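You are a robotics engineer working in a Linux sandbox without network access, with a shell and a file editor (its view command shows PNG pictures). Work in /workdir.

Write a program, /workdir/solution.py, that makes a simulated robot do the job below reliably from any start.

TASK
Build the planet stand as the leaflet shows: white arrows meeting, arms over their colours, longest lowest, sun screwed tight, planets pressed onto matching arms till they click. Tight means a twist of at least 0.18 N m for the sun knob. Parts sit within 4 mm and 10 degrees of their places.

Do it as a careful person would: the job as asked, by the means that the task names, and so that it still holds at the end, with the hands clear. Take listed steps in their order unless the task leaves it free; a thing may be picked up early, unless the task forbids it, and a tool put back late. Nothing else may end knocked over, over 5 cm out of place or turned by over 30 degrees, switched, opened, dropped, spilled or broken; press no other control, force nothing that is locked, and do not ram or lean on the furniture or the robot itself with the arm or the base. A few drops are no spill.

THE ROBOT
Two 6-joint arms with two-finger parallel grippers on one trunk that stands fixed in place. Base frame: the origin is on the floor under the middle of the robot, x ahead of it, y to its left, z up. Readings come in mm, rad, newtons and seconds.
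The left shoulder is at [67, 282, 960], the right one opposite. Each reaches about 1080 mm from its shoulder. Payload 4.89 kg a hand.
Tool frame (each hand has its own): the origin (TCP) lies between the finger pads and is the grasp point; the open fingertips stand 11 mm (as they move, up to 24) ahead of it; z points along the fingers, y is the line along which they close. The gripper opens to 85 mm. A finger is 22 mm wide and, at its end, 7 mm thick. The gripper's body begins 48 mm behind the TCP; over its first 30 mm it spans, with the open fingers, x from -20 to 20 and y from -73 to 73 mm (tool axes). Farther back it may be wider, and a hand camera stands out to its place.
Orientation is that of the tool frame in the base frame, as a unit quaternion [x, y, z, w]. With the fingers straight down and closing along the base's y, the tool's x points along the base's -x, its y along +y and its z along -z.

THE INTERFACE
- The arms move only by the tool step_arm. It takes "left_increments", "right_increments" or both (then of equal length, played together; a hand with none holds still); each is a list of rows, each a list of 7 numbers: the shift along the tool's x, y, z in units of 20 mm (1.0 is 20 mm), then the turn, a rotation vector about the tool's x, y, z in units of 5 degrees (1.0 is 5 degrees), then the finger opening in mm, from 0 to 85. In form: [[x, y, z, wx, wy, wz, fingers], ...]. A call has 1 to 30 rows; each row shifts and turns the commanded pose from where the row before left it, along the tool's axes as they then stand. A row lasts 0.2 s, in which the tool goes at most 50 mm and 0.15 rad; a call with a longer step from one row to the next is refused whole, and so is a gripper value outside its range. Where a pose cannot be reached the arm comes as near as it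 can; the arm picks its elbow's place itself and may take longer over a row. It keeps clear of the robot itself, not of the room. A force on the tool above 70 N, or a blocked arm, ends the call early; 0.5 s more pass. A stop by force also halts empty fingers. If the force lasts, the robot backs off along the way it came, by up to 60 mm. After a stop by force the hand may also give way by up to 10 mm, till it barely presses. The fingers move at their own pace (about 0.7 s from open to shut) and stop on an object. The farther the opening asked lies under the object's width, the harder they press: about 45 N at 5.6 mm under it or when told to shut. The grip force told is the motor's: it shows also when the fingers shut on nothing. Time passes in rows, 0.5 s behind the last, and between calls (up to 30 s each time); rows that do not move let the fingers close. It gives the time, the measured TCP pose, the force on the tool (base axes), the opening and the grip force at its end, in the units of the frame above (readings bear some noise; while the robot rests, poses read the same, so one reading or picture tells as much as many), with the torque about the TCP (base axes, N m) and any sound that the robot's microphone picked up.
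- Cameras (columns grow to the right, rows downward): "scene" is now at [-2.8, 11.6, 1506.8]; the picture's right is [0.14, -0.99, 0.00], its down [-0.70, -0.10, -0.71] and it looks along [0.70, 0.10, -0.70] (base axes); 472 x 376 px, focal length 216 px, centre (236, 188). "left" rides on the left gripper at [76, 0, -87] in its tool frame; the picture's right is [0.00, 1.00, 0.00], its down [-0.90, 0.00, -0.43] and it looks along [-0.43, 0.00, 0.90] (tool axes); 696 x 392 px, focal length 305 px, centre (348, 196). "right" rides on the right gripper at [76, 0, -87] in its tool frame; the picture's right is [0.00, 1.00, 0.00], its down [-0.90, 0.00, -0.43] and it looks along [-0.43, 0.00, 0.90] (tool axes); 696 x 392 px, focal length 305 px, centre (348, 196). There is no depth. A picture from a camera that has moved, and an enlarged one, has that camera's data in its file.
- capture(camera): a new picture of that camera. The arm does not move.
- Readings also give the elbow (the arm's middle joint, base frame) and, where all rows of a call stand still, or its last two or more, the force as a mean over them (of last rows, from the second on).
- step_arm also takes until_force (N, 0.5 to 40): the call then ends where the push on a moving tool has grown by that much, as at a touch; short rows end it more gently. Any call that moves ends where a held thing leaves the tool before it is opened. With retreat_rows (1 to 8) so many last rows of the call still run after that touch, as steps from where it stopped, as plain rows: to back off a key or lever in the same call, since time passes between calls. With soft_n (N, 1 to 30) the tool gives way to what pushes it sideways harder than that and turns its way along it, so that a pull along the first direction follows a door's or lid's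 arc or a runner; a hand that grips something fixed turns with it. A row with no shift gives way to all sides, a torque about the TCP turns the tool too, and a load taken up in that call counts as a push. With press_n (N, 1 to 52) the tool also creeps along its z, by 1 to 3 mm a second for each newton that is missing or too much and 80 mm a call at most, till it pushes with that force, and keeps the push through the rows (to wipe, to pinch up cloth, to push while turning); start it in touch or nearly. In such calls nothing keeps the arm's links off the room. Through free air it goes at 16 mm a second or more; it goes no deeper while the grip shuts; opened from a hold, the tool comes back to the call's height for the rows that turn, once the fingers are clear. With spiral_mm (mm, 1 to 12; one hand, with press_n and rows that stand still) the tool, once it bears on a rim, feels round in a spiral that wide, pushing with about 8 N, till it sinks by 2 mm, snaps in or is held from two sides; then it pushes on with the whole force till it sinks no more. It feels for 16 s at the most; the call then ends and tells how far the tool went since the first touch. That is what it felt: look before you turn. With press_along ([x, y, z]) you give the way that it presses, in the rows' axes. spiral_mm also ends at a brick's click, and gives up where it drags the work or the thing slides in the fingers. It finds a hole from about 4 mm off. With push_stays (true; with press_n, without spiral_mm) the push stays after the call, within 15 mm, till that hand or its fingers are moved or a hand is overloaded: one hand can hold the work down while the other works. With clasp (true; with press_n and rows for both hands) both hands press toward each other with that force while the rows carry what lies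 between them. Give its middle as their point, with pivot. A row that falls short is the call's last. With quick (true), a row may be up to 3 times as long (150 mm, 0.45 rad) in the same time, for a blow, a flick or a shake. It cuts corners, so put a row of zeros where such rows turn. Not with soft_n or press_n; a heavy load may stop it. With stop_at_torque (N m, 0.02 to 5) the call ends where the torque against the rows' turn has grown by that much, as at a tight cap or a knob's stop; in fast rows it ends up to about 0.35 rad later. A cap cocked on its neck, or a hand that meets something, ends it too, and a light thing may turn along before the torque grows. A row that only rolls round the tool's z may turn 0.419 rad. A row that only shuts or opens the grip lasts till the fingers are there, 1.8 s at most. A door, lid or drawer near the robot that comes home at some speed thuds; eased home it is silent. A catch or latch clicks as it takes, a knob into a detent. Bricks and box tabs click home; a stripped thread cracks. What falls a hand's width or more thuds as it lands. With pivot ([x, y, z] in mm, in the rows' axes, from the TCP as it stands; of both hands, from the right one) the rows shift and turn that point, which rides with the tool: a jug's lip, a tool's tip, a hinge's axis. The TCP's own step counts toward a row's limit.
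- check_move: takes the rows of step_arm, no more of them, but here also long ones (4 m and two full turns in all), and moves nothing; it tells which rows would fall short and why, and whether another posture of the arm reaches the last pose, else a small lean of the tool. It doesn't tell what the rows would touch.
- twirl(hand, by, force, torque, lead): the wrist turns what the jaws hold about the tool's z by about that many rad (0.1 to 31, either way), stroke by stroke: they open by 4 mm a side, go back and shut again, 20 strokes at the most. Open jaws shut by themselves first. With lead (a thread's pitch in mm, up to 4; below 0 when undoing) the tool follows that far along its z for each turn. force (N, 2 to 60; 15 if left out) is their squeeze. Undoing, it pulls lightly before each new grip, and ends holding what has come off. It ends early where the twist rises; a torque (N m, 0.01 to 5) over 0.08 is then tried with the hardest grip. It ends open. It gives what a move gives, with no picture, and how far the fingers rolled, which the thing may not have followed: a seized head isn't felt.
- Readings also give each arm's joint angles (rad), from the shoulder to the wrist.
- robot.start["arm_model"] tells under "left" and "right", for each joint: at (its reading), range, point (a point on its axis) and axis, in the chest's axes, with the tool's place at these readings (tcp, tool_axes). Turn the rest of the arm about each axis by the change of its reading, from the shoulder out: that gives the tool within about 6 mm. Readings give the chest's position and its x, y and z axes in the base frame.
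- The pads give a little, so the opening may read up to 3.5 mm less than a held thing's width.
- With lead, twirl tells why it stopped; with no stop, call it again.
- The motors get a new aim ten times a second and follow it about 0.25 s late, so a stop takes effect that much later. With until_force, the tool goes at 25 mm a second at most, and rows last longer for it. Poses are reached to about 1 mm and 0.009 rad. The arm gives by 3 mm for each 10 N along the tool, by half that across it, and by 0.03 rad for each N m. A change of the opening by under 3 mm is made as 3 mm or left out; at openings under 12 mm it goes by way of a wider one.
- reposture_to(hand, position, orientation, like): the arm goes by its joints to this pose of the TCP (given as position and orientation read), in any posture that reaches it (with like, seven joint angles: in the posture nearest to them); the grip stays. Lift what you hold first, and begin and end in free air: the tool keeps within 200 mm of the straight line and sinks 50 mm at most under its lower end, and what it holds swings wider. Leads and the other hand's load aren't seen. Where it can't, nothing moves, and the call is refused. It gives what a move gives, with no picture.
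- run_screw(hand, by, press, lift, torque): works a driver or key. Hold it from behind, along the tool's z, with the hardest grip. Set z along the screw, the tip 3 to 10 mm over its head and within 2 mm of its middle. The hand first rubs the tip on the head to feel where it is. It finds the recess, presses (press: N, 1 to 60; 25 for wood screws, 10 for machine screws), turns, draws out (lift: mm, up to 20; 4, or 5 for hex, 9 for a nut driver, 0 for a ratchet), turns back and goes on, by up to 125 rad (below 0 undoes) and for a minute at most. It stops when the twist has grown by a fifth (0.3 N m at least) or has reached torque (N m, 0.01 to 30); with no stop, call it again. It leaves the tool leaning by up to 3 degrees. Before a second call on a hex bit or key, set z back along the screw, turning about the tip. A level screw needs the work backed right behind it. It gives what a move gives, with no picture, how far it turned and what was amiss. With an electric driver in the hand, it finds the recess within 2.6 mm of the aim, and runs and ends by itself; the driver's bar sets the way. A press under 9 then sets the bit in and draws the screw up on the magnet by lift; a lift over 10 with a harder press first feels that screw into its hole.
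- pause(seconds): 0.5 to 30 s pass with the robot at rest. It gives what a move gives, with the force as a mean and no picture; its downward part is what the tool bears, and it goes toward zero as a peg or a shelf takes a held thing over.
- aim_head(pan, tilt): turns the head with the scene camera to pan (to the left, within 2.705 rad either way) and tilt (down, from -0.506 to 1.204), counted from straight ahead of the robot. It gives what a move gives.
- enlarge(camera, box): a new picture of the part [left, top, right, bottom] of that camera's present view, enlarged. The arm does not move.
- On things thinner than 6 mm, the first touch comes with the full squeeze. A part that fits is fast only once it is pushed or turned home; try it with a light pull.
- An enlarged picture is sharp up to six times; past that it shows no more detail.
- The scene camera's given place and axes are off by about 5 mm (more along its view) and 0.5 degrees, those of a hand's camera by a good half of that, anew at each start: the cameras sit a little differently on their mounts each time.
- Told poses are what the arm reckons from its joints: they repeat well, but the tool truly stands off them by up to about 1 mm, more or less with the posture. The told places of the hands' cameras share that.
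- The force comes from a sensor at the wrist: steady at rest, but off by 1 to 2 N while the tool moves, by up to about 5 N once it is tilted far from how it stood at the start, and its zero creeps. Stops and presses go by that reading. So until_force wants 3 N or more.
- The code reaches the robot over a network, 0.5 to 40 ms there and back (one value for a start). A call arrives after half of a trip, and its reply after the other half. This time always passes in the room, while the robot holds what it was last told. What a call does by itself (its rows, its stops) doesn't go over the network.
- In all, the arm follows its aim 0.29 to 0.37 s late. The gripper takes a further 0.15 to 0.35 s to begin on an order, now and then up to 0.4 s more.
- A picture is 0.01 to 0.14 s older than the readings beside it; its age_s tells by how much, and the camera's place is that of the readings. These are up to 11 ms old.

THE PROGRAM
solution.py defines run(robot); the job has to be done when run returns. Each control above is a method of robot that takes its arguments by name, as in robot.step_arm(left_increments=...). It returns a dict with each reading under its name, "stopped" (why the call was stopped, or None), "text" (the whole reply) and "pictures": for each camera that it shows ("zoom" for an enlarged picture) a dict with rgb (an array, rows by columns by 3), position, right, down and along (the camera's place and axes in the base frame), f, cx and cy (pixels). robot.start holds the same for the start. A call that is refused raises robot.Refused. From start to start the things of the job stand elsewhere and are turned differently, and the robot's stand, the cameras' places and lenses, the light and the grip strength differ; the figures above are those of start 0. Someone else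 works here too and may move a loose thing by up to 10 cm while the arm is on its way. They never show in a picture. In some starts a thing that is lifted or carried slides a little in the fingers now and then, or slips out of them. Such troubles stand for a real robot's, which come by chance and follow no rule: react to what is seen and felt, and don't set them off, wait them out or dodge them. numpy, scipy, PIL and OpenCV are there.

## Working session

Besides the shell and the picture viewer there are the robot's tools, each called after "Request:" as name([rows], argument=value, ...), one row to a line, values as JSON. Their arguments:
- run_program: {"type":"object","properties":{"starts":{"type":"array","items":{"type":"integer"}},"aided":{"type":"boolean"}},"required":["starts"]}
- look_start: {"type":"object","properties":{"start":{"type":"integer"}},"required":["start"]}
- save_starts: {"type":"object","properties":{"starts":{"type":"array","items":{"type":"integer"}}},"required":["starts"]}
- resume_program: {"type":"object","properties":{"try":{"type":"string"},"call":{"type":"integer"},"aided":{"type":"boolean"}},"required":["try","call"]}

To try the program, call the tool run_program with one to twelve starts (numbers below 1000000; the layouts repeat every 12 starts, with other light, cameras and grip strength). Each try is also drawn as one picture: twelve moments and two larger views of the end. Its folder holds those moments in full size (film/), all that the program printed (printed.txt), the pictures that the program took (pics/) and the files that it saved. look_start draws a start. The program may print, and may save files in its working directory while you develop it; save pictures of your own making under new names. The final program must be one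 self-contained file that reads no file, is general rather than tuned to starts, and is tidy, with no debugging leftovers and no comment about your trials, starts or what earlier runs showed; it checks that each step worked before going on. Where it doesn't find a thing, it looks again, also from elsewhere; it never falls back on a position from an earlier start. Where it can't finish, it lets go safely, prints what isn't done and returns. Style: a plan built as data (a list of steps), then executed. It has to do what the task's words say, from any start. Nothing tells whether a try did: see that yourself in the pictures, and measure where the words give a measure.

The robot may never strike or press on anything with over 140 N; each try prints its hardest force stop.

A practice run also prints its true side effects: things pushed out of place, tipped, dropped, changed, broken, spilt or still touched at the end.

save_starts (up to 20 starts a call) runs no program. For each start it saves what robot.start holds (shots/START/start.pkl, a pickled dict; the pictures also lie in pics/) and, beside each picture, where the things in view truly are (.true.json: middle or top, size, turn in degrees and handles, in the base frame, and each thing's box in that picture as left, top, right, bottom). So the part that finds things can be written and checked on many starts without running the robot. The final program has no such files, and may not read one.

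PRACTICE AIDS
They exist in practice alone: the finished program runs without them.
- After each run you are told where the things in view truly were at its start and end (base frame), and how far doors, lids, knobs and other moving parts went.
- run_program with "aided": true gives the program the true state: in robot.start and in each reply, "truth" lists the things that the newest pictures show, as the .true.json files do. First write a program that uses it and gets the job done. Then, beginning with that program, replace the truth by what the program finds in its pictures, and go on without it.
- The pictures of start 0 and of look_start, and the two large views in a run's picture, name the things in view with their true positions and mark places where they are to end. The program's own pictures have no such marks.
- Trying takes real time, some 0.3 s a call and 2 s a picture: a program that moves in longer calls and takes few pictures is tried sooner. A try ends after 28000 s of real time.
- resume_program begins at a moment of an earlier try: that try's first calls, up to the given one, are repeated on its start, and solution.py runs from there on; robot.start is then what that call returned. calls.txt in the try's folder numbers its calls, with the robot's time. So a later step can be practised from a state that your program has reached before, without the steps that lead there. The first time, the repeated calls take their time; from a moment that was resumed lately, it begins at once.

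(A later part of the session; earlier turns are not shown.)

```bash
cd /workdir && cat src/a_geometry.py src/b_shapes.py src/c_parts.py
```

```text
"""Builds the planet stand: dial, five arms with spacers, sun knob, five planets.

Lengths are in mm, forces in N, angles in degrees.  A frame is a 4x4 matrix.
"""
from collections.abc import Callable
from contextlib import suppress
from dataclasses import dataclass, field, replace
from functools import cached_property, lru_cache
from itertools import product

import cv2
import numpy as np
from scipy.ndimage import gaussian_filter1d
from scipy.spatial.transform import Rotation

# --------------------------------------------------------------------------
# Frames
# --------------------------------------------------------------------------

UP = np.array([0.0, 0.0, 1.0])


def frame(place=(0, 0, 0), axes=None):
    result = np.eye(4)
    result[:3, 3] = place
    if axes is not None:
        result[:3, :3] = axes
    return result


def turn(vector):
    """The rotation matrix of a rotation vector in degrees."""
    return Rotation.from_rotvec(np.radians(vector)).as_matrix()


def turn_between(first, second):
    """The rotation vector in degrees that takes one set of axes to another."""
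    return np.degrees(Rotation.from_matrix(second[:3, :3] @ first[:3, :3].T).as_rotvec())


def inverse(pose):
    return frame(-pose[:3, :3].T @ pose[:3, 3], pose[:3, :3].T)


def carry(pose, points):
    return np.asarray(points, float) @ pose[:3, :3].T + pose[:3, 3]


def shifted(pose, shift):
    return frame(pose[:3, 3] + shift, pose[:3, :3])


def raised(pose, height):
    return shifted(pose, height * UP)


def turned(pose, vector, pivot=None):
    """The pose turned about a pivot (its own origin if none is given)."""
    pivot = pose[:3, 3] if pivot is None else pivot
    rotation = turn(vector)
    return frame(pivot + rotation @ (pose[:3, 3] - pivot), rotation @ pose[:3, :3])


def unit(vectors):
    return vectors / np.maximum(np.linalg.norm(vectors, axis=-1, keepdims=True), 1e-9)


def heading(degrees):
    radians = np.radians(np.asarray(degrees, float))
    return np.stack([np.cos(radians), np.sin(radians), np.zeros_like(radians)], -1)


def bearing(vector):
    return float(np.degrees(np.arctan2(vector[1], vector[0])))


def wrapped(degrees):
    return (degrees + 180) % 360 - 180


def swing(first, second):
    """The shortest rotation vector that takes one direction to another."""
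    axis = np.cross(first, second)
    return unit(axis) * np.degrees(np.arctan2(np.linalg.norm(axis), np.dot(first, second)))


def tilt_of(pose):
    return float(np.degrees(np.arccos(np.clip(pose[2, 2], -1, 1))))


def level(place, yaw=0.0):
    return frame(place, turn(yaw * UP))


def span(low, high, step):
    return np.arange(low, high + step / 2, step, dtype=float)


def grid(xs, ys, height):
    return np.stack(np.meshgrid(xs, ys, [height]), -1).reshape(-1, 3)


# --------------------------------------------------------------------------
# Shapes
# --------------------------------------------------------------------------

def line_samples(start, end, spacing):
    """Points along a straight edge, each with the edge's direction: rows of six."""
    count = int(np.clip(round(np.linalg.norm(end - start) / spacing), 1, 120))
    points = start + np.outer((np.arange(count) + 0.5) / count, end - start)
    return np.hstack([points, np.tile(unit(end - start), (count, 1))])


def circle_samples(centre, radius, spacing, axes=np.eye(3)):
    count = int(np.clip(2 * np.pi * radius / spacing, 12, 96))
    angles = np.arange(count) * 360 / count
    return np.hstack([centre + radius * heading(angles) @ axes.T, heading(angles + 90) @ axes.T])


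@dataclass
class Prism:
    """A round, oblong (4 sides) or hexagonal solid along z; outline lists (radius, z) upward."""
    colour: str
    outline: list
    sides: int = 0
    at: tuple = (0.0, 0.0)
    longer: float = 0.0
    hole: "Prism" = None

    def beside(self, points):
        x, y = abs(points[..., 0] - self.at[0]), abs(points[..., 1] - self.at[1])
        if self.sides == 6:
            across = np.maximum(x, 0.5 * x + 0.866 * y)
        elif self.sides == 4:
            across = np.maximum(x - self.longer, y)
        else:
            across = np.hypot(x, y)
        radii, heights = np.transpose(self.outline)
        return across - np.interp(points[..., 2], heights, radii)

    def distance(self, points):
        z = points[..., 2]
        result = np.maximum(self.beside(points), np.maximum(self.outline[0][1] - z, z - self.outline[-1][1]))
        return result if self.hole is None else np.maximum(result, -self.hole.beside(points))

    def upright_edges(self, radius, z, eye):
        """Where the upright edges, or a round solid's flanks as seen from the eye, pass at height z."""
        if self.sides == 4:
            flat = np.array([[1, 1, 0], [-1, 1, 0], [-1, -1, 0], [1, -1, 0]]) * [radius + self.longer, radius, 0]
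        elif self.sides == 6:
            flat = heading(np.arange(30.0, 390, 60)) * radius / 0.866
        else:
            toward = eye[:2] - self.at
            half = np.degrees(np.arccos(min(radius / max(np.linalg.norm(toward), 1e-6), 1.0)))
            flat = heading(bearing(toward) + np.array([-half, half])) * radius
        return flat + [*self.at, z]

    def edges(self, eye, spacing):
        rings = [self.upright_edges(radius, z, eye) for radius, z in self.outline]
        found = [line_samples(a, b, spacing) for low, high in zip(rings, rings[1:])
                 for a, b in zip(low, high) if np.linalg.norm(b - a) > spacing / 2]
        for ring, (radius, z) in zip(rings, self.outline):
            if self.sides:
                found += [line_samples(a, b, spacing) for a, b in zip(ring, np.roll(ring, 1, 0))]
            else:
                found.append(circle_samples(np.array([*self.at, z]), radius, spacing))
        return np.vstack(found + ([self.hole.edges(eye, spacing)] if self.hole else []))

    @cached_property
    def skin(self):
        """Points that outline the solid from every side."""
        solid = replace(self, hole=None)
        eyes = 1e4 * heading(np.array([0.0] if self.sides else [0.0, 60.0, 120.0]))
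        return np.unique(np.vstack([solid.edges(eye, 4.0)[:, :3] for eye in eyes]).round(2), axis=0)


@dataclass
class Ball:
    colour: str
    radius: float

    def distance(self, points):
        return np.linalg.norm(points, axis=-1) - self.radius

    def edges(self, eye, spacing):
        share = self.radius / np.linalg.norm(eye)
        return circle_samples(eye * share ** 2, self.radius * np.sqrt(1 - share ** 2), spacing / 2,
                              turn(swing(UP, unit(eye))))

    @cached_property
    def skin(self):
        return np.vstack([circle_samples(z * self.radius * UP, self.radius * np.sqrt(1 - z * z), 5.0)[:, :3]
                          for z in np.sin(np.radians(np.arange(-80, 81, 20)))])


@dataclass
class Print:
    """Straight edges of a pattern on a surface, each given by its two ends."""
    ends: np.ndarray
    colour: str = None

    def distance(self, points):
        return np.full(points.shape[:-1], np.inf)

    def edges(self, eye, spacing):
        return np.vstack([line_samples(start, end, spacing) for start, end in np.asarray(self.ends, float)])

    @cached_property
    def skin(self):
        return np.reshape(self.ends, (-1, 3))

    @property
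    def inside(self):
        return self.skin.mean(0) + np.vstack([np.zeros(3), self.ends[:, 0] - self.skin.mean(0)]) / 2

    @property
    def outside(self):
        return self.skin.mean(0) + 2 * (self.ends.mean(1) - self.skin.mean(0))


def disc(colour, radius, low, high, chamfer=0.0, **more):
    outline = [(radius - chamfer, low), (radius, low + chamfer), (radius, high - chamfer), (radius - chamfer, high)]
    return Prism(colour, outline if chamfer else outline[1:3], **more)


def block(colour, xs, ys, zs):
    half_x, half_y = abs(xs[1] - xs[0]) / 2, abs(ys[1] - ys[0]) / 2
    return Prism(colour, [(half_y, min(zs)), (half_y, max(zs))], 4, (np.mean(xs), np.mean(ys)), half_x - half_y)


@dataclass(eq=False)
class Body:
    """Solids that move together."""
    name: str
    solids: list
    pose: np.ndarray = field(default_factory=frame)
    skin: np.ndarray = None

    def __post_init__(self):
        if self.skin is None:
            self.skin = np.vstack([solid.skin for solid in self.solids])

    @property
    def place(self):
        return self.pose[:3, 3]

    def at(self, pose):
        return replace(self, pose=pose)

    def points(self):
        return carry(self.pose, self.skin)

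    def distance(self, points):
        local = carry(inverse(self.pose), points)
        return np.min([solid.distance(local) for solid in self.solids], axis=0)


def gap_between(first, second):
    """The least distance between two bodies; below zero where they overlap."""
    gap = second.distance(first.points()).min()
    return gap if gap > 45 else min(gap, first.distance(second.points()).min())


# --------------------------------------------------------------------------
# The kit.  A ring's origin is the middle of its hole, a knob's the middle of
# its ball, the base's the foot of the post.  z is up when a part is in place;
# x runs along an arm, and the white arrows lie on y.
# --------------------------------------------------------------------------

ARM_LENGTHS = {"blue": 122.0, "orange": 104.0, "red": 88.0, "green": 72.0, "grey": 56.0}
SECTORS = {"blue": 0.0, "red": 120.0, "grey": 180.0, "orange": 240.0, "green": 300.0}
PLANET_RADII = {"grey": 12.0, "green": 14.0, "red": 13.0, "orange": 17.0, "blue": 16.0}
BASE_HEIGHT, TRAY_HEIGHT, DIAL_RADIUS = 24.0, 9.0, 81.5
HEX_HEIGHT, POST_HEIGHT = 113.0, 125.0
BOSS_TOP, PEG_TOP = 16.0, 23.5
THREAD_PITCH = 1.25
BAR_WIDTH, FINGER_PLAY = 13.0, 10.0


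@dataclass(eq=False)
class Part(Body):
    """A part of the kit.

    width is what the fingers span, give or take the leeway;
    marks pair a colour with points that show it, rough marks do so however the part lies;
    tilts are the ways in which it may lie other than level; way is how far it goes down its post or peg.
    """
    knob: bool = False
    keyed: bool = False
    width: float = 0.0
    leeway: float = 0.0
    marks: list = ()
    rough_marks: list = ()
    tilts: list = ()
    way: float = 0.0

    @property
    def opening(self):
        """How far the fingers open to pass round the part."""
        return self.width + FINGER_PLAY + 2 * self.leeway

    @property
    def depth(self):
        """How far the underside lies below the origin."""
        return -self.skin[:, 2].min()


def around(radius, z=0.0, count=16):
    return radius * heading(np.arange(count) * 360 / count) + z * UP


def arrow(tip, foot, z):
    corners = np.array([(0, tip, z), (12, foot, z), (-12, foot, z)], float)
    return Print(np.stack([corners, np.roll(corners, 1, 0)], 1), "white")


def hexagonal_hole(low, high):
    return disc("brass", 6.4, low, high, sides=6)


def make_post():
    return Body("post", [
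        Prism("brass", [(6, 0), (6, HEX_HEIGHT - 3.4), (4.3, HEX_HEIGHT + 0.4)], sides=6),
        Prism("brass", [(4, HEX_HEIGHT + 0.4), (4, POST_HEIGHT - 1.5), (3, POST_HEIGHT)])])


def make_base():
    marble = Prism("marble", [(100, -BASE_HEIGHT), (100, -8), (96, 0)])
    marks = [("dark", np.vstack([around(72), around(93, count=32), around(97, -18, 32)])),
             ("brass", np.outer(span(20, 110, 10), UP))]
    return Part("base", [marble, arrow(82, 94.3, 0.1)], marks=marks)


def make_dial():
    corners = np.array([[[radius * heading(angle + side) - 4.9 * UP for radius in (23, 61)]
                         for side in (-11.5, 11.5)] for angle in SECTORS.values()])
    hole, pointer = hexagonal_hole(-8, 5), arrow(DIAL_RADIUS, 65.5, -4.9)
    solids = [disc("brass", 18, -5, 5, hole=hole), disc("navy", DIAL_RADIUS, -8, -5, hole=hole), pointer,
              *(Print(edges, colour) for edges, colour in zip(corners, SECTORS))]
    marks = [("brass", around(14, 3)), ("navy", 45 * heading(span(30, 330, 60)) - 5 * UP), ("white", pointer.inside)]
    marks += [(colour, np.outer(span(30, 54, 8), heading(angle)) - 5 * UP) for colour, angle in SECTORS.items()]
    return Part("dial", solids, keyed=True, width=36, marks=marks, rough_marks=marks[:4], tilts=around(10, count=6))


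def make_arm(colour):
    length = ARM_LENGTHS[colour]
    solids = [disc("brass", 14, -5, 5, 0.6, hole=hexagonal_hole(-5, 5)),
              block(colour, (12, length + 7), (-6, 6), (-5, 3)),
              disc("brass", 5.75, 3, BOSS_TOP, at=(length, 0)),
              Prism("brass", [(2.4, BOSS_TOP), (2.4, PEG_TOP - 1.3), (1.4, PEG_TOP)], at=(length, 0))]
    bar = grid(span(22, length - 14, 5), (-3, 3), 0)
    marks, rough_marks = [("brass", around(11, 3)), (colour, bar)], [("brass", around(5, 7)), (colour, bar + 4 * UP)]
    tilts = [*around(12, count=4), (0, 25, 0), (0, -25, 0), *((roll, 0, 0) for roll in (-115, -90, 90, 115))]
    return Part(f"{colour} arm", solids, keyed=True, width=28, marks=marks, rough_marks=rough_marks, tilts=tilts)


def make_spacer():
    hole = Prism("brass", [(8.35, -5), (7.35, -4), (7.35, 4), (8.35, 5)])
    marks = [("brass", np.vstack([around(10, 4), around(10.5, -1)])), ("not brass", around(20))]
    rough_marks = [("brass", np.vstack([around(4, 1), around(7, 4), around(4, 7)])), ("not brass", around(22))]
    tilts = [*around(33, count=6), *90 * heading(span(195, 345, 30))]
    return Part("spacer", [disc("brass", 12.5, -5, 5, 0.6, hole=hole)], width=25, marks=marks, rough_marks=rough_marks,
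                tilts=tilts)


def make_knob(name, colour, radius, collar, start, end, bore):
    """A ball with a collar that reaches from start to end below its middle."""
    ball = Ball(colour, radius)
    hole = Prism("brass", [(bore + 1.4, -end), (bore, 1.5 - end), (bore, -start)])
    marks = [(colour, 0.85 * ball.skin[::2]), (f"not {colour}", around(1.7 * radius))]
    rough_marks = [(colour, 0.45 * ball.skin[::2]), marks[1]] if colour != "brass" else ()
    tilts = [*around(82, count=12), *around(125, count=7), *around(163, count=3)]
    return Part(name, [ball, disc("brass", collar, -end, -start, hole=hole)], knob=True, width=2 * radius, marks=marks,
                rough_marks=rough_marks, tilts=tilts)


def make_planet(colour):
    radius = PLANET_RADII[colour]
    return make_knob(f"{colour} planet", colour, radius, 7.4, radius - 1, radius + 7.2, 2.9)


def make_sun():
    return make_knob("sun", "brass", 20.0, 14.0, 16.5, 30.0, 4.0)


def makeshift(part):
    """The part for a rough hold: a knob as a ball with something sticking out, an arm with its bar first."""
    if part.knob:
        return replace(part, solids=part.solids[:1], skin=None, pose=level(part.place), leeway=part.depth - part.width / 2)
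    if part.name.endswith("arm"):
        hub, bar, *rest = part.solids
        return replace(part, solids=[bar, hub, *rest], width=BAR_WIDTH, leeway=3.0)
    return part


def make_tray():
    return Body("tray", [block("wood", (-420, 420), (-160, 160), (-TRAY_HEIGHT, 0))])


def make_pins():
    return Body("pins", [disc("brass", 2.8, 0, 8, at=(385, y)) for y in span(-124, 124, 62)])


def make_leaflet():
    across = span(-200, 200, 20)
    marks = [("white", grid(12, across, 45)), ("white", grid(2, across, 8)), ("wood", grid(-12, across, 0)),
             ("wood", grid(span(0, 40, 10), (-228, 228), 0)), ("white", grid((4, 8), (-205, 205), 20))]
    return Part("leaflet", [block("paper", (0, 130), (-222, 222), (0, 320))], keyed=True, marks=marks)
```

```bash
cd /workdir && cat src/d_fit.py src/e_spot.py
```

```text
# --------------------------------------------------------------------------
# Pictures, and fitting a body's edges to them
# --------------------------------------------------------------------------

class View:
    """A picture, the frame of its camera (x right, y down, z along the view) and what blocks its view."""

    def __init__(self, picture, correction=np.eye(4), blockers=()):
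        self.blockers = list(blockers)
        axes = np.array([picture["right"], picture["down"], picture["along"]], float).T
        self.told = frame(picture["position"], Rotation.from_matrix(axes).as_matrix())
        self.pose = self.told @ correction
        self.focal = picture["f"]
        self.centre = np.array([picture["cx"], picture["cy"]]) - 0.5
        self.rgb = np.asarray(picture["rgb"], np.float32)
        self.size = np.array(self.rgb.shape[1::-1])
        logs = np.log(cv2.GaussianBlur(self.rgb, (0, 0), 0.8) + 25)
        self.tones = logs @ np.array([[0.33, 1.5, 0], [0.33, -1.5, 1.2], [0.33, 0, -1.2]], np.float32)

    @property
    def eye(self):
        return self.pose[:3, 3]

    def project(self, points):
        local = carry(inverse(self.pose), points)
        return self.centre + self.focal * local[..., :2] / np.maximum(local[..., 2:], 1e-3)

    def shows(self, pixels, margin=0):
        return np.all((pixels >= margin) & (pixels <= self.size - 1 - margin), axis=-1)

    def on_plane(self, pixels, height):
        """The points at this height that the pixels show."""
        flat = (np.asarray(pixels, float) - self.centre) / self.focal
        rays = np.concatenate([flat, np.ones_like(flat[..., :1])], -1) @ self.pose[:3, :3].T
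        return self.eye + rays * (height - self.eye[2]) / np.minimum(rays[..., 2:], -1e-3)

    def pixels_per_mm(self, place):
        return self.focal / np.linalg.norm(place - self.eye)


def sample(image, pixels):
    flat = pixels.astype(np.float32).reshape(len(pixels), -1, 2)
    values = cv2.remap(image, flat[..., 0], flat[..., 1], cv2.INTER_LINEAR, borderMode=cv2.BORDER_REPLICATE)
    return values.reshape(pixels.shape[:-1] + image.shape[2:])


def hidden(points, eye, bodies):
    """Which points have one of the bodies between them and the eye."""
    rays = points[:, None] + np.geomspace(0.4, 110, 44)[:, None] * unit(eye - points)[:, None]
    return np.any([body.distance(rays).min(1) < -0.05 for body in bodies], axis=0)


def visible_edges(body, view, others):
    """The body's edge points that a view shows, their pixels and the edges' normals there."""
    eye = carry(inverse(body.pose), view.eye)
    spacing = max(0.8, 7 / view.pixels_per_mm(body.place))
    edges = np.vstack([solid.edges(eye, spacing) for solid in body.solids])
    points = carry(body.pose, edges[:, :3])
    pixels = view.project(points)
    along = view.project(points + 0.1 * edges[:, 3:] @ body.pose[:3, :3].T) - pixels
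    keep = view.shows(pixels, 4) & (np.linalg.norm(along, axis=1) > 0.02 * view.pixels_per_mm(body.place))
    keep[keep] = ~hidden(points[keep], view.eye, [body, *others, *view.blockers])
    return points[keep], pixels[keep], unit(along[keep])[:, ::-1] * [1, -1]


def nudged(pose, step):
    """The pose shifted by step[:3] and turned by step[3:], both in its own axes."""
    return pose @ frame(step[:3], turn(step[3:]))


def edge_profiles(body, views, others, span):
    """For each visible edge point: the edge strength across it, and its pixel shift per step of the pose."""
    strengths, slopes = [], []
    offsets = np.arange(-span, span + 1)
    for view in views:
        points, pixels, normals = visible_edges(body, view, others)
        if len(points) == 0:
            continue
        across = pixels[:, None] + offsets[:, None] * normals[:, None]
        tones = sum(sample(view.tones, across + side * normals[:, None, ::-1] * [1, -1]) for side in (-2, 0, 2)) / 3
        strengths.append(np.linalg.norm(gaussian_filter1d(tones, 0.8, axis=1, order=1, mode="nearest"), axis=2))
        local = carry(inverse(body.pose), points)
        moved = [view.project(carry(nudged(body.pose, 0.01 * step), local)) for step in np.eye(6)]
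        slopes.append(np.stack([((new - pixels) * normals).sum(1) / 0.01 for new in moved], 1))
    if not strengths:
        return np.zeros((0, len(offsets))), np.zeros((0, 6))
    return np.vstack(strengths), np.vstack(slopes)


def search_step(strengths, slopes, spread, offset, rng):
    """The step of the pose that puts most edge points on edges; offset is the way already gone."""
    span = strengths.shape[1] // 2
    merit = strengths / (strengths + 0.04)
    merit = merit - 0.7 * gaussian_filter1d(merit, 5, axis=1, mode="nearest")
    rows = np.arange(len(merit))[:, None]
    steps = np.vstack([np.zeros(6), rng.normal(size=(1500, 6)) * spread])
    for blur in (4.0, 3.0, 2.0, 1.5, 1.0, 0.7, 0.5, 0.5):
        smooth = gaussian_filter1d(merit, blur, axis=1, mode="constant")
        columns = np.clip(np.rint(slopes @ steps.T).astype(int) + span, 0, 2 * span)
        scores = smooth[rows, columns].mean(0) * blur ** 0.5 - 0.002 * (((steps + offset) / spread) ** 2).sum(1)
        best = steps[np.argsort(-scores)[:40]]
        information = slopes.T @ slopes / len(slopes) / (0.45 * blur) ** 2 + np.diag(4 / spread ** 2)
        jitter = rng.normal(size=(40, 20, 6)) @ np.linalg.cholesky(np.linalg.inv(information)).T
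        steps = np.vstack([best, (best[:, None] + jitter).reshape(-1, 6)])
    return best[0]


def polish_step(strengths, slopes, spread, offset):
    """A least-squares step toward the nearest edges, and the share of edge points that have one."""
    span = strengths.shape[1] // 2
    rows = np.arange(len(strengths))
    peaks = (strengths[:, 1:-1] >= strengths[:, :-2]) & (strengths[:, 1:-1] >= strengths[:, 2:])
    liking = peaks * strengths[:, 1:-1] * np.exp(-0.5 * (np.arange(1 - span, span) / 1.8) ** 2)
    best = liking.argmax(1) + 1
    before, top, after = (strengths[rows, best + side] for side in (-1, 0, 1))
    misses = best - span + np.clip(0.5 * (before - after) / np.minimum(before - 2 * top + after, -1e-9), -0.5, 0.5)
    trust = (liking.max(1) > 0) * top ** 2 / (top ** 2 + 0.03 ** 2)
    step = np.zeros(6)
    for _ in range(6):
        weights = trust / (1 + (misses - slopes @ step) ** 2) ** 2 / 4
        step = np.linalg.solve(slopes.T * weights @ slopes + np.diag(1 / spread ** 2),
                               slopes.T @ (weights * misses) - offset / spread ** 2)
    return step, float(np.mean((abs(misses - slopes @ step) < 1.5) & (trust > 0.15)))


def fit(body, views, spread, others=()):
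    """Moves the body onto the edges in the views; returns it and the share of its edges found.

    spread holds how far off its pose may be: three shifts and three turns, in the body's axes.
    """
    spread = np.maximum(np.array(spread, float), 1e-3)
    rng = np.random.default_rng(0)
    offset, share = np.zeros(6), 0.0
    for search in (1.0, 0.4, None, None, None):
        strengths, slopes = edge_profiles(body, views, others, 60 if search else 6)
        if len(slopes) < 15:
            return body, 0.0
        if search:
            some = rng.permutation(len(slopes))[:400]
            step = search_step(strengths[some], slopes[some], spread * search, offset * search ** 2, rng)
        else:
            step, share = polish_step(strengths, slopes, spread, offset)
        body, offset = body.at(nudged(body.pose, step)), offset + step
    return body, share


def fit_widening(body, views, spreads, others):
    """Fits with ever wider spreads; a small change has the benefit of the doubt."""
    best, least = (body, 0.0), 0.0
    for spread in spreads:
        if least < 0.9:
            found = fit(body, views, spread, others)
            if found[1] > least:
                best, least = found, found[1] + 0.08
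    return best


# --------------------------------------------------------------------------
# Spotting parts by their colours
# --------------------------------------------------------------------------

SHADES = {"marble": ("marble", "grey", "navy", "white"),
          "navy": ("marble", "grey", "navy", "white", "blue")}
TRAY_COLOUR = np.array([164.0, 125.0, 85.0])


def hues(rgb):
    """How warm and how yellow the colours are."""
    return -np.diff(np.log(np.moveaxis(rgb, -1, 0)), axis=0)


def balance(view, tray):
    """The gains that give the tray its usual colour in this view, if enough of it shows."""
    pixels = view.project(carry(tray.pose, grid(span(-400, 400, 16), span(-150, 150, 15), 0)))
    shown = sample(view.rgb, pixels[None])[0][view.shows(pixels)] + 6
    wooden = shown[np.all(abs(hues(shown).T - hues(TRAY_COLOUR)) < 0.2, axis=1)]
    return TRAY_COLOUR / np.median(wooden, 0) if len(wooden) > 30 else 1.0


class Colours:
    """Which pixels of a view show which colour, less those that known things explain."""

    def __init__(self, view, known=(), tray=None):
        self.view = view
        smooth = cv2.GaussianBlur(view.rgb, (0, 0), 0.6) + 6
        balanced = smooth * (1.0 if tray is None else balance(view, tray))
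        (warm, yellow), green, blue = hues(balanced), balanced[..., 1], balanced[..., 2]
        neutral = (abs(warm - 0.06) < 0.15) & (yellow < 0.21)
        self.masks = {
            "brass": (yellow - warm > 0.3) & (warm > 0) & (warm < 0.54) & (yellow > 0.45) | (smooth[..., 1] > 240),
            "orange": (warm > 0.53) & (warm < 1) & (yellow > 0.64),
            "red": (warm > 0.75) & (yellow < 0.65) | (warm > 0.4) & (yellow < 0.4 * warm),
            "green": (warm < -0.15) & (yellow > 0.1),
            "blue": (yellow < -0.33) & (warm < -0.04) & (blue > 60),
            "grey": neutral & (yellow > -0.15) & (green > 45),
            "marble": neutral & (green < 140),
            "navy": (yellow < 0.1) & (green < 75),
            "white": (warm < 0.2) & (yellow < 0.3) & (green > 115),
            "wood": (warm > 0.2) & (yellow > 0.2)}
        self.masks["dark"] = self.masks["marble"] | self.masks["navy"]
        for body in (*known, *view.blockers):
            self.erase(body)

    def erase(self, body, margin=3.0):
        for solid in body.solids:
            points = carry(body.pose, solid.skin)
            points = points[carry(inverse(self.view.pose), points)[:, 2] > 10]
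            if solid.colour not in (None, "wood") and len(points):
                outline = cv2.convexHull(np.clip(self.view.project(points), -9999, 9999).round().astype(np.int32))
                covered = cv2.fillConvexPoly(np.zeros(self.view.rgb.shape[:2], np.uint8), outline, 1)
                width = int(np.clip(2 * margin * self.view.pixels_per_mm(points.mean(0)), 1, 40))
                cv2.polylines(covered, [outline], True, 1, width)
                for colour in SHADES.get(solid.colour, [solid.colour] if solid.colour in self.masks else self.masks):
                    self.masks[colour] &= covered == 0

    def share(self, colour, points):
        """The share of the points (along the last axis) that show the colour."""
        pixels = self.view.project(points)
        columns, rows = np.moveaxis(np.clip(pixels.round(), 0, self.view.size - 1).astype(int), -1, 0)
        shown = self.masks[colour.split()[-1]][rows, columns] & self.view.shows(pixels)
        return (shown != colour.startswith("not ")).mean(-1)

    def likeness(self, marks, places, yaw):
        shares = [self.share(colour, places[..., None, :] + points @ turn(yaw * UP).T) for colour, points in marks]
        return np.exp(np.mean(np.log(np.maximum(shares, 0.05)), axis=0))

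    def match(self, marks, places, yaws):
        """The level pose at which the marks fit best, or None."""
        colour, points = marks[0]
        places = places[self.share(colour, places[:, None] + points[::len(points) // 8]) > 0.45]
        places = places[self.share(colour, places[:, None] + points) > 0.55]
        if len(places) == 0:
            return None
        scores = np.array([self.likeness(marks, places, yaw) for yaw in yaws])
        best_yaw, best_place = np.unravel_index(scores.argmax(), scores.shape)
        if scores.max() < 0.7:
            return None
        alike = (scores[best_yaw] > scores.max() - 0.03) & (np.linalg.norm(places - places[best_place], axis=1) < 8)
        return level(places[alike].mean(0), yaws[best_yaw])

    def spot(self, part, places):
        """The part, level, at the best of the places for its origin, or None."""
        for marks in filter(None, (part.marks, part.rough_marks)):
            pose = self.match(marks, places, span(0, 357, 3) if part.keyed else [0.0])
            if pose is not None:
                return part.at(pose)
        return None
```

```bash
cd /workdir && cat src/f_arm.py src/g_bench.py
```

```text
# --------------------------------------------------------------------------
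# The robot's arms and hands
# --------------------------------------------------------------------------

DOWN = np.diag([-1.0, 1.0, -1.0])
CAMERA_MOUNT = frame((76.3, 0, -87.1), turn([0, -25.47, 0]) @ turn([0, 0, 90]))
HAND_FOCAL, HAND_PICTURE, SCENE_PICTURE = 304.8, np.array([696, 392]), np.array([472, 376])
SHUT, WIDE_OPEN = 0.0, 85.0
IDLE_SQUEEZE = 1.5
LINK_RADIUS, WRIST_RADIUS = 50.0, 65.0


class Trouble(Exception):
    """A step did not work as it should."""


class NoViewpoint(Trouble):
    """No hand can get to see a place."""


def leaning(azimuth, lean, roll=0.0):
    """Tool axes with the wrist leaning toward the azimuth; without roll the camera is on top."""
    return turn(azimuth * UP) @ turn([0, lean, 0]) @ turn(roll * UP) @ DOWN


def fingertip(opening):
    """How far the fingertips stand ahead of the TCP."""
    return float(np.interp(opening, (12, 28, 35, 50, 70, 85), (24.1, 23.6, 23.0, 20.9, 16.2, 11.0)))


@lru_cache(maxsize=None)
def make_hand(shut, opened):
    """The room that the fingers take between two openings, and the rest of the hand."""
    tip, inner, outer = fingertip(shut), shut / 2, opened / 2
    wide = max(62, outer + 31)
    fingers = [block("hand", (-half, half), (side * near, side * far), (tip - 40, end))
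               for side in (-1, 1) for half, near, far, end in ((11, inner, outer + 7, tip),
                                                                (9, inner + 7, outer + 16, tip - 12))]
    palm = [block("hand", (-20, 20), (side * inner, side * wide), (-46, tip - 42)) for side in (-1, 1)]
    palm += [block("hand", (-20, 20), (-wide, wide), (-95, -45)), disc("hand", 40, -215, -92),
             block("hand", (-55, -20), (-17, 17), (-112, -69)), block("hand", (65, 100), (-21, 21), (-118, -83)),
             block("hand", (30, 72), (-8, 8), (-132, -112))]
    return Body("fingers", fingers), Body("palm", palm)


def make_finger_marks():
    """The edges of the wide open fingers that the hand's camera sees."""
    ends = np.array([[(11, 44.15, -24), (11, 44.15, 5)], [(11, 49.25, -24), (11, 49.25, 5)],
                     [(11, 44.6, -26.3), (11, 48.6, -26.3)], [(9.5, 44.5, 9.9), (9.5, 48.5, 9.9)],
                     [(-11, 42.7, -20), (-11, 42.7, 4)], [(-6, 42.6, 11), (5, 42.6, 11)]])
    return Body("finger marks", [Print(np.vstack([ends, ends * [1, -1, 1]]))])


class Arm:
    """The postures of one arm, with its elbow up."""

    def __init__(self, model, chest):
        points, sideways = np.array(model["point"]), np.array(model["axis"][1])
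        self.shoulder = points[0] + chest
        self.offset = (points[6] - points[0]) @ sideways
        self.upper, self.fore = (np.linalg.norm(np.cross(points[end] - points[start], sideways))
                                 for start, end in ((1, 3), (3, 4)))
        self.wrist, self.flange = abs(np.array(model["axis"][5:]) @ (model["tcp"] - points[5]))

    def posture(self, pose):
        """The angles (pan, then the wrist's pitch, side and roll) and the wrist's two joints."""
        outer = pose[:3, 3] - self.flange * pose[:3, 2]
        away = outer - self.shoulder
        pan = bearing(away) - np.degrees(np.arcsin(np.clip(self.offset / np.hypot(*away[:2]), -1, 1)))
        ahead = heading(pan)
        local = np.array([ahead, (-ahead[1], ahead[0], 0), UP]) @ pose[:3, :3] @ DOWN
        pitch, side, roll = np.arctan2(local[0, 2], local[2, 2]), -np.arcsin(local[1, 2]), np.arctan2(*local[1, :2])
        inner = outer - self.wrist * (np.cos(pitch) * ahead - np.sin(pitch) * UP)
        return np.array([pan, *np.degrees([pitch, side, roll])]), inner, outer

    def strain(self, pose, leeway=0.0):
        """Zero for an easy pose, growing toward the arm's limits, infinite beyond them."""
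        (_, pitch, side, roll), inner, _ = self.posture(pose)
        reach = np.sqrt(max(np.sum((inner - self.shoulder) ** 2) - self.offset ** 2, 0))
        spare = self.upper + self.fore - reach
        if max(9 - spare / 2, spare - 600, abs(roll) - 169, abs(side) - 65, pitch - 55, -80 - pitch) > leeway:
            return np.inf
        return max(1 - spare / 70, 0) ** 2 + max(abs(roll) - 160, 0) / 30 + (side / 65) ** 4

    def links(self, pose):
        """Points that lie a link's radius inside the forearm and the wrist."""
        (pan, *_), inner, outer = self.posture(pose)
        sideways = heading(pan + 90)
        end = inner - self.offset * sideways
        line = end - self.shoulder
        reach = np.linalg.norm(line)
        along = (self.upper ** 2 - self.fore ** 2 + reach ** 2) / (2 * reach)
        elbow = self.shoulder + (along * line + np.sqrt(max(self.upper ** 2 - along ** 2, 0))
                                 * np.cross(line, sideways)) / reach
        joint = end + (WRIST_RADIUS - LINK_RADIUS) * np.array([UP, -UP, heading(pan)])
        return np.vstack([np.linspace(elbow, end, 10), joint, np.linspace(end, inner, 4), np.linspace(inner, outer, 4)])

    def blend(self, start, end, step=30.0):
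        """Poses a step apart between two poses, with the wrist's joints turning evenly."""
        first, last = self.posture(start)[0], self.posture(end)[0]
        count = int(max(np.linalg.norm(end[:3, 3] - start[:3, 3]), 4.3 * np.linalg.norm(last - first)) / step) + 1
        return [frame(place, turn(pan * UP) @ turn([0, pitch, 0]) @ turn([side, 0, 0]) @ turn(roll * UP) @ DOWN)
                for place, (pan, pitch, side, roll)
                in zip(np.linspace(start[:3, 3], end[:3, 3], count + 1)[1:], np.linspace(first, last, count + 1)[1:])]


class Hand:
    """One arm's gripper, camera and force sensor.

    held is the part in it, in the tool's frame, and picked_at where the tool took it;
    zero is what the force sensor reads in free air.
    """

    def __init__(self, robot, side):
        self.robot, self.side = robot, side
        self.arm = Arm(robot.start["arm_model"][side], np.array(robot.start["chest position"]))
        self.reply = robot.start
        self.opening = WIDE_OPEN
        self.correction = np.eye(4)
        self.held = self.picked_at = None
        self.zero = np.zeros(3)
        self.heard = ""

    def reading(self, name):
        return np.array(self.reply[f"{self.side}_{name}"], float)

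    @property
    def pose(self):
        return frame(self.reading("position"), Rotation.from_quat(self.reading("orientation")).as_matrix())

    @property
    def width(self):
        return self.reply[f"{self.side}_width"]

    @property
    def squeeze(self):
        return self.reply[f"{self.side}_grasp_force"]

    @property
    def load(self):
        """The held part where it is now."""
        return self.held.at(self.pose @ self.held.pose)

    def bodies(self):
        """What the hand's own camera sees of the hand."""
        fingers, palm = make_hand(round(self.width), round(self.width))
        return [fingers.at(self.pose), replace(palm, solids=palm.solids[:3], pose=self.pose)]

    def send(self, rows, **options):
        """Plays the rows; tells why they were stopped, if they were."""
        for first in range(0, len(rows), 30):
            played = [[*map(float, row), float(self.opening)] for row in rows[first:first + 30]]
            self.reply = self.robot.step_arm(**{f"{self.side}_increments": played}, **options)
            self.heard += self.reply.get("heard") or ""
            if self.reply["stopped"]:
                break
        return self.reply["stopped"]

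    def rest(self, rows=1, **options):
        return self.send([np.zeros(6)] * rows, **options)

    def follow(self, poses, pace=45.0, **options):
        """Goes through the poses, by at most pace mm a row."""
        rows, last = [], self.pose
        for pose in poses:
            shift, rotation = np.array([pose[:3, 3] - last[:3, 3], turn_between(last, pose)]) @ last[:3, :3]
            count = int(max(np.linalg.norm(shift) / pace, np.linalg.norm(rotation) / 8.3)) + 1
            rows += [np.r_[shift @ turn(rotation * done / count) / 20, rotation / 5] / count for done in range(count)]
            last = pose
        return self.send(rows, **options)

    def move(self, pose, pace=20.0, **options):
        return self.follow([pose], pace, **options)

    def shift(self, shift, pace=20.0, **options):
        return self.move(shifted(self.pose, shift), pace, **options)

    def settle(self, pose, within=0.6):
        """Takes up what is left between the tool and a pose close by."""
        for _ in range(3):
            off = np.linalg.norm(pose[:3, 3] - self.pose[:3, 3])
            if off < within and np.linalg.norm(turn_between(self.pose, pose)) < within:
                return
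            self.move(pose)

    def feel(self):
        self.rest(3)
        return self.reading("contact_force")

    def twist(self, axis):
        """The torque reading in N m about an upright axis through a point."""
        moment = np.cross(self.pose[:3, 3] - axis, self.feel()) / 1000
        return (self.reading("ft_torque") + moment)[2]

    def press(self, force, rows=5, **options):
        """Pushes straight down with this force."""
        return self.rest(rows, press_n=float(max(force + self.zero[2], 1)),
                         press_along=[float(share) for share in -self.pose[2, :3]], **options)

    def grip(self, opening):
        if opening != self.opening:
            self.opening = opening
            self.rest()

    def pinches(self, part):
        return self.squeeze > IDLE_SQUEEZE and -5.5 - part.leeway < self.width - part.width < 3 + part.leeway

    def check_grip(self):
        part = self.held
        if part is not None and not self.pinches(part):
            self.rest(3)
            if not self.pinches(part):
                self.held = None
                raise Trouble(f"the {part.name} is no longer in the fingers")

    def look(self, point=None, size=None):
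        """The whole picture, or an enlarged one that is size mm high round a point."""
        if point is None:
            return View(self.robot.capture(camera=self.side)["pictures"][self.side], self.correction, self.bodies())
        local = carry(inverse(self.pose @ CAMERA_MOUNT), point)
        depth = max(local[2], 30)
        half = HAND_PICTURE / 2 * np.clip(size * HAND_FOCAL / depth / HAND_PICTURE[1], 1 / 6, 0.98)
        middle = np.clip(HAND_PICTURE / 2 + HAND_FOCAL * local[:2] / depth, half, HAND_PICTURE - half)
        box = [int(round(edge)) for edge in (*(middle - half), *(middle + half))]
        return View(self.robot.enlarge(camera=self.side, box=box)["pictures"]["zoom"], self.correction, self.bodies())

    def calibrate(self):
        """Finds from the open fingers how the camera sits on its mount."""
        views = [self.look(carry(self.pose, (0, side * 44, -8)), 45) for side in (-1, 1)]
        for view in views:
            view.blockers = []
        tool = views[0].told @ inverse(CAMERA_MOUNT)
        guesses = [make_finger_marks().at(tool @ frame(offset * UP)) for offset in (0, -5, 5, -10, 10)]
        seen, share = max((fit(guess, views, (2.5, 2.5, 2.5, 0.1, 0.1, 0.1)) for guess in guesses),
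                          key=lambda found: found[1])
        if share > 0.6:
            self.correction = inverse(CAMERA_MOUNT) @ inverse(seen.pose) @ tool @ CAMERA_MOUNT


# --------------------------------------------------------------------------
# What stands on the table
# --------------------------------------------------------------------------

USUAL_TABLE_HEIGHT = 750.0


def survey_picture(robot, correction):
    """The middle of the scene camera's view, put together from enlarged pictures."""
    size = SCENE_PICTURE // 4
    corners = [[SCENE_PICTURE // 2 + size * (column, row) - (3 * size[0] // 2, size[1]) for column in range(3)]
               for row in range(2)]
    tiles = [[robot.enlarge(camera="scene", box=[int(edge) for edge in (*corner, *(corner + size))])["pictures"]["zoom"]
              for corner in row] for row in corners]
    return View({**tiles[0][0], "rgb": np.vstack([np.hstack([tile["rgb"] for tile in row]) for row in tiles])},
                correction)


class Bench:
    """The fixed things and the parts.

    Parts are built (in place), loose (lying about) or perched (on their post or peg, but not yet home).
    Phantoms are places where a part seemed to lie, but did not.
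    """

    def __init__(self):
        self.base = self.tray = self.table = None
        self.room, self.built, self.loose, self.perched, self.phantoms = [], [], [], [], []

    @property
    def post(self):
        return POST.at(self.base.pose)

    @property
    def floor(self):
        """The height of the tray's top."""
        return self.tray.place[2]

    def supports(self):
        return [self.table, self.tray, self.base]

    def stand(self):
        """The post and all that is on it."""
        return [self.post, *self.built, *self.perched]

    def obstacles(self, without=None):
        bodies = (*self.supports(), PINS.at(self.tray.pose), *self.stand(), *self.room, *self.loose)
        return [body for body in bodies if body is not without]

    def update(self, old, new):
        self.loose = [part for part in self.loose if old is None or (part.place != old.place).any()]
        self.loose += [new] if new is not None else []

    def move_base(self, base):
        if self.built:
            base = base.at(raised(base.pose, self.base.place[2] - base.place[2]))
        change = base.pose @ inverse(self.base.pose)
        self.base = base
        self.built, self.perched = ([part.at(change @ part.pose) for part in parts]
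                                    for parts in (self.built, self.perched))

    def find_fixtures(self, view, base):
        """Places the tray, the table, the leaflet and any wall beside the table, given the base in that view."""
        tray = make_tray().at(level(base.place + (-40, 0, -BASE_HEIGHT), 90))
        self.tray = fit(tray, [view], (10, 10, 0, 0, 0, 2), [base])[0]
        middle, top = self.tray.place, self.floor - TRAY_HEIGHT
        self.table = Body("table", [block("wood", (middle[0] - 290, 1600), (-900, 900), (top - 200, top))])
        colours = Colours(view, [base, POST.at(base.pose)], self.tray)
        leaflet = colours.spot(make_leaflet(), grid(middle[0] + span(160, 330, 5), middle[1] + span(-250, 250, 8), top))
        self.room = [leaflet] if leaflet is not None else []
        for side in (-1, 1):
            ys = middle[1] + side * span(450, 800, 5)
            lines = grid(span(750, 1100, 25), ys, top).reshape(len(ys), -1, 3)
            bare = (colours.share("wood", lines) < 0.4) & view.shows(view.project(lines)).all(1)
            if bare.sum() > 12:
                edge = ys[np.convolve(bare, np.ones(5), "valid").argmax()]
                self.room.append(Body("wall", [block("wood", (-200, 1600), (edge, edge + side * 1800), (0, 2000))],
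                                      skin=np.array([[0, edge, 0.0]])))

    def ground(self, places):
        """The height of the table, the tray, the base or the dial on it at these places."""
        places = places * (1, 1, 0) + (self.floor - 1) * UP
        on_tray, on_base = self.tray.distance(places) < 0, self.base.distance(places + 12 * UP) < 0
        on_dial = (np.linalg.norm((places - self.base.place)[:, :2], axis=1) < DIAL_RADIUS) & bool(self.built)
        return self.floor + np.select([on_dial, on_base, on_tray], [BASE_HEIGHT + 3, BASE_HEIGHT, 0], -TRAY_HEIGHT)

    def levels(self, part):
        """The heights of what a roughly placed part may lie on."""
        return np.unique(self.ground(np.vstack([part.points(), part.place + around(part.width / 2 + 6)])))

    def lying_places(self, part, middle, reach):
        """Where the part's origin would be if it lay round there."""
        places = grid(middle[0] + span(-reach[0], reach[0], 2.5), middle[1] + span(-reach[1], reach[1], 2.5), 0.0)
        return places + np.outer(self.ground(places) + (part.width / 2 if part.knob else part.depth), UP)

    def colours(self, view):
        return Colours(view, [self.base, *self.stand(), *self.room], self.tray)

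    def spot_parts(self, view, parts, known=()):
        """Those of the parts that the view shows lying about, roughly placed."""
        colours, found = self.colours(view), []
        for part in known:
            colours.erase(part)
        for part in sorted(parts, key=size_rank):
            places = self.lying_places(part, self.tray.place + (70, 0, 0), (300, 590))
            for phantom in self.phantoms:
                if phantom.name == part.name:
                    places = places[np.linalg.norm(places - phantom.place, axis=1) > 25]
            part = colours.spot(part, places[view.shows(view.project(places))])
            if part is not None:
                colours.erase(part)
                found.append(part)
        return found

    def look_round(self, view, part):
        """Corrects the tray and the part's neighbours by a close view; returns the part as spotted, or None."""
        self.tray = fit(self.tray, [view], (2, 2, 0, 0, 0, 0.3), [self.base])[0]
        colours, result = self.colours(view), None
        for other in sorted(self.loose, key=size_rank):
            distance = other.distance(part.place[None])[0]
            seen = colours.spot(other, self.lying_places(other, other.place, (20, 20))) if distance < 130 else None
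            if other is part:
                result = seen
            elif seen is not None:
                self.update(other, fit_lying(seen, view, self.levels(seen))[0] if distance < 60 else seen)
            if other is not part or seen is not None:
                colours.erase(seen or other)
        return result or colours.spot(part, self.lying_places(part, part.place, (110, 110)))


POST, PINS = make_post(), make_pins()


def size_rank(part):
    """Sorts large parts first, since small ones can be mistaken for bits of them."""
    return not part.keyed, -part.width


def fit_stand(base, views, spread, others=()):
    """Fits the base together with its post."""
    stand, share = fit(Body("stand", base.solids + POST.solids, base.pose), views, spread, others)
    return base.at(stand.pose), share


def arrow_contrast(base, view):
    """How much brighter than the marble round it the view shows the base's arrow."""
    pointer = base.solids[1]
    inside, outside = (sample(view.tones, view.project(carry(base.pose, points))[None])[0, :, 0]
                       for points in (pointer.inside, pointer.outside))
    return inside.min() - outside.mean()


def spot_base(view, middle, reach, tray=None):
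    """The base where a view shows it within reach of the middle, turned to its arrow; or None."""
    places = grid(middle[0] + span(-reach[0], reach[0], 4), middle[1] + span(-reach[1], reach[1], 4), middle[2])
    base = Colours(view, tray=tray).spot(make_base(), places[view.shows(view.project(places))])
    if base is None:
        return None
    marble = fit(Body("marble", base.solids[:1], base.pose), [view], (9, 9, 9, 0, 0, 0))[0]
    return max((base.at(level(marble.place, yaw)) for yaw in range(360)), key=lambda base: arrow_contrast(base, view))


def collar_evidence(knob, colours):
    """The share of the collar that stands out past the ball and shows brass, less the share that does not."""
    ball, collar = knob.solids
    points = carry(knob.pose, collar.skin * (0.8, 0.8, 1))
    off_centre = np.linalg.norm(np.cross(points - knob.place, unit(points - colours.view.eye)), axis=1)
    past = off_centre > ball.radius + 1
    return past.mean() * (2 * colours.share("brass", points[past]) - 1) if past.any() else 0.0


def fit_lying(part, view, levels, others=()):
    """Fits a roughly placed part, trying each way that it may lie; lying flat has the benefit of the doubt."""
    colours = Colours(view, others)

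    def guesses(*tilts):
        ways = [turn(part.keyed * bearing(part.pose[:3, 0]) * UP) @ turn(tilt) for tilt in (0 * UP, *tilts)]
        return [part.at(frame(view.on_plane(view.project(part.place), height - (part.skin @ axes[2]).min()), axes))
                for axes in ways for height in levels]

    def merit(found):
        seen, share, doubt = found
        evidence = collar_evidence(seen, colours) if part.knob else 0
        return (share - doubt + evidence / 2) * len(visible_edges(seen, view, others)[0])

    found = [] if part.knob else [(*fit(guess, [view], (3, 3, 0.15, 0.1, 0.1, 2 * part.keyed), others), 0.3)
                                  for guess in guesses()]
    if all(share < 0.85 for _, share, _ in found):
        spread = (3, 3, 4, 6, 5, 4) if part.keyed else (2.5, 2.5, 2.5, 12, 12, 0)
        found += [(*fit(guess, [view], spread, others), 0.4) for guess in guesses(*part.tilts)]
    return max(found, key=merit)[:2]
```

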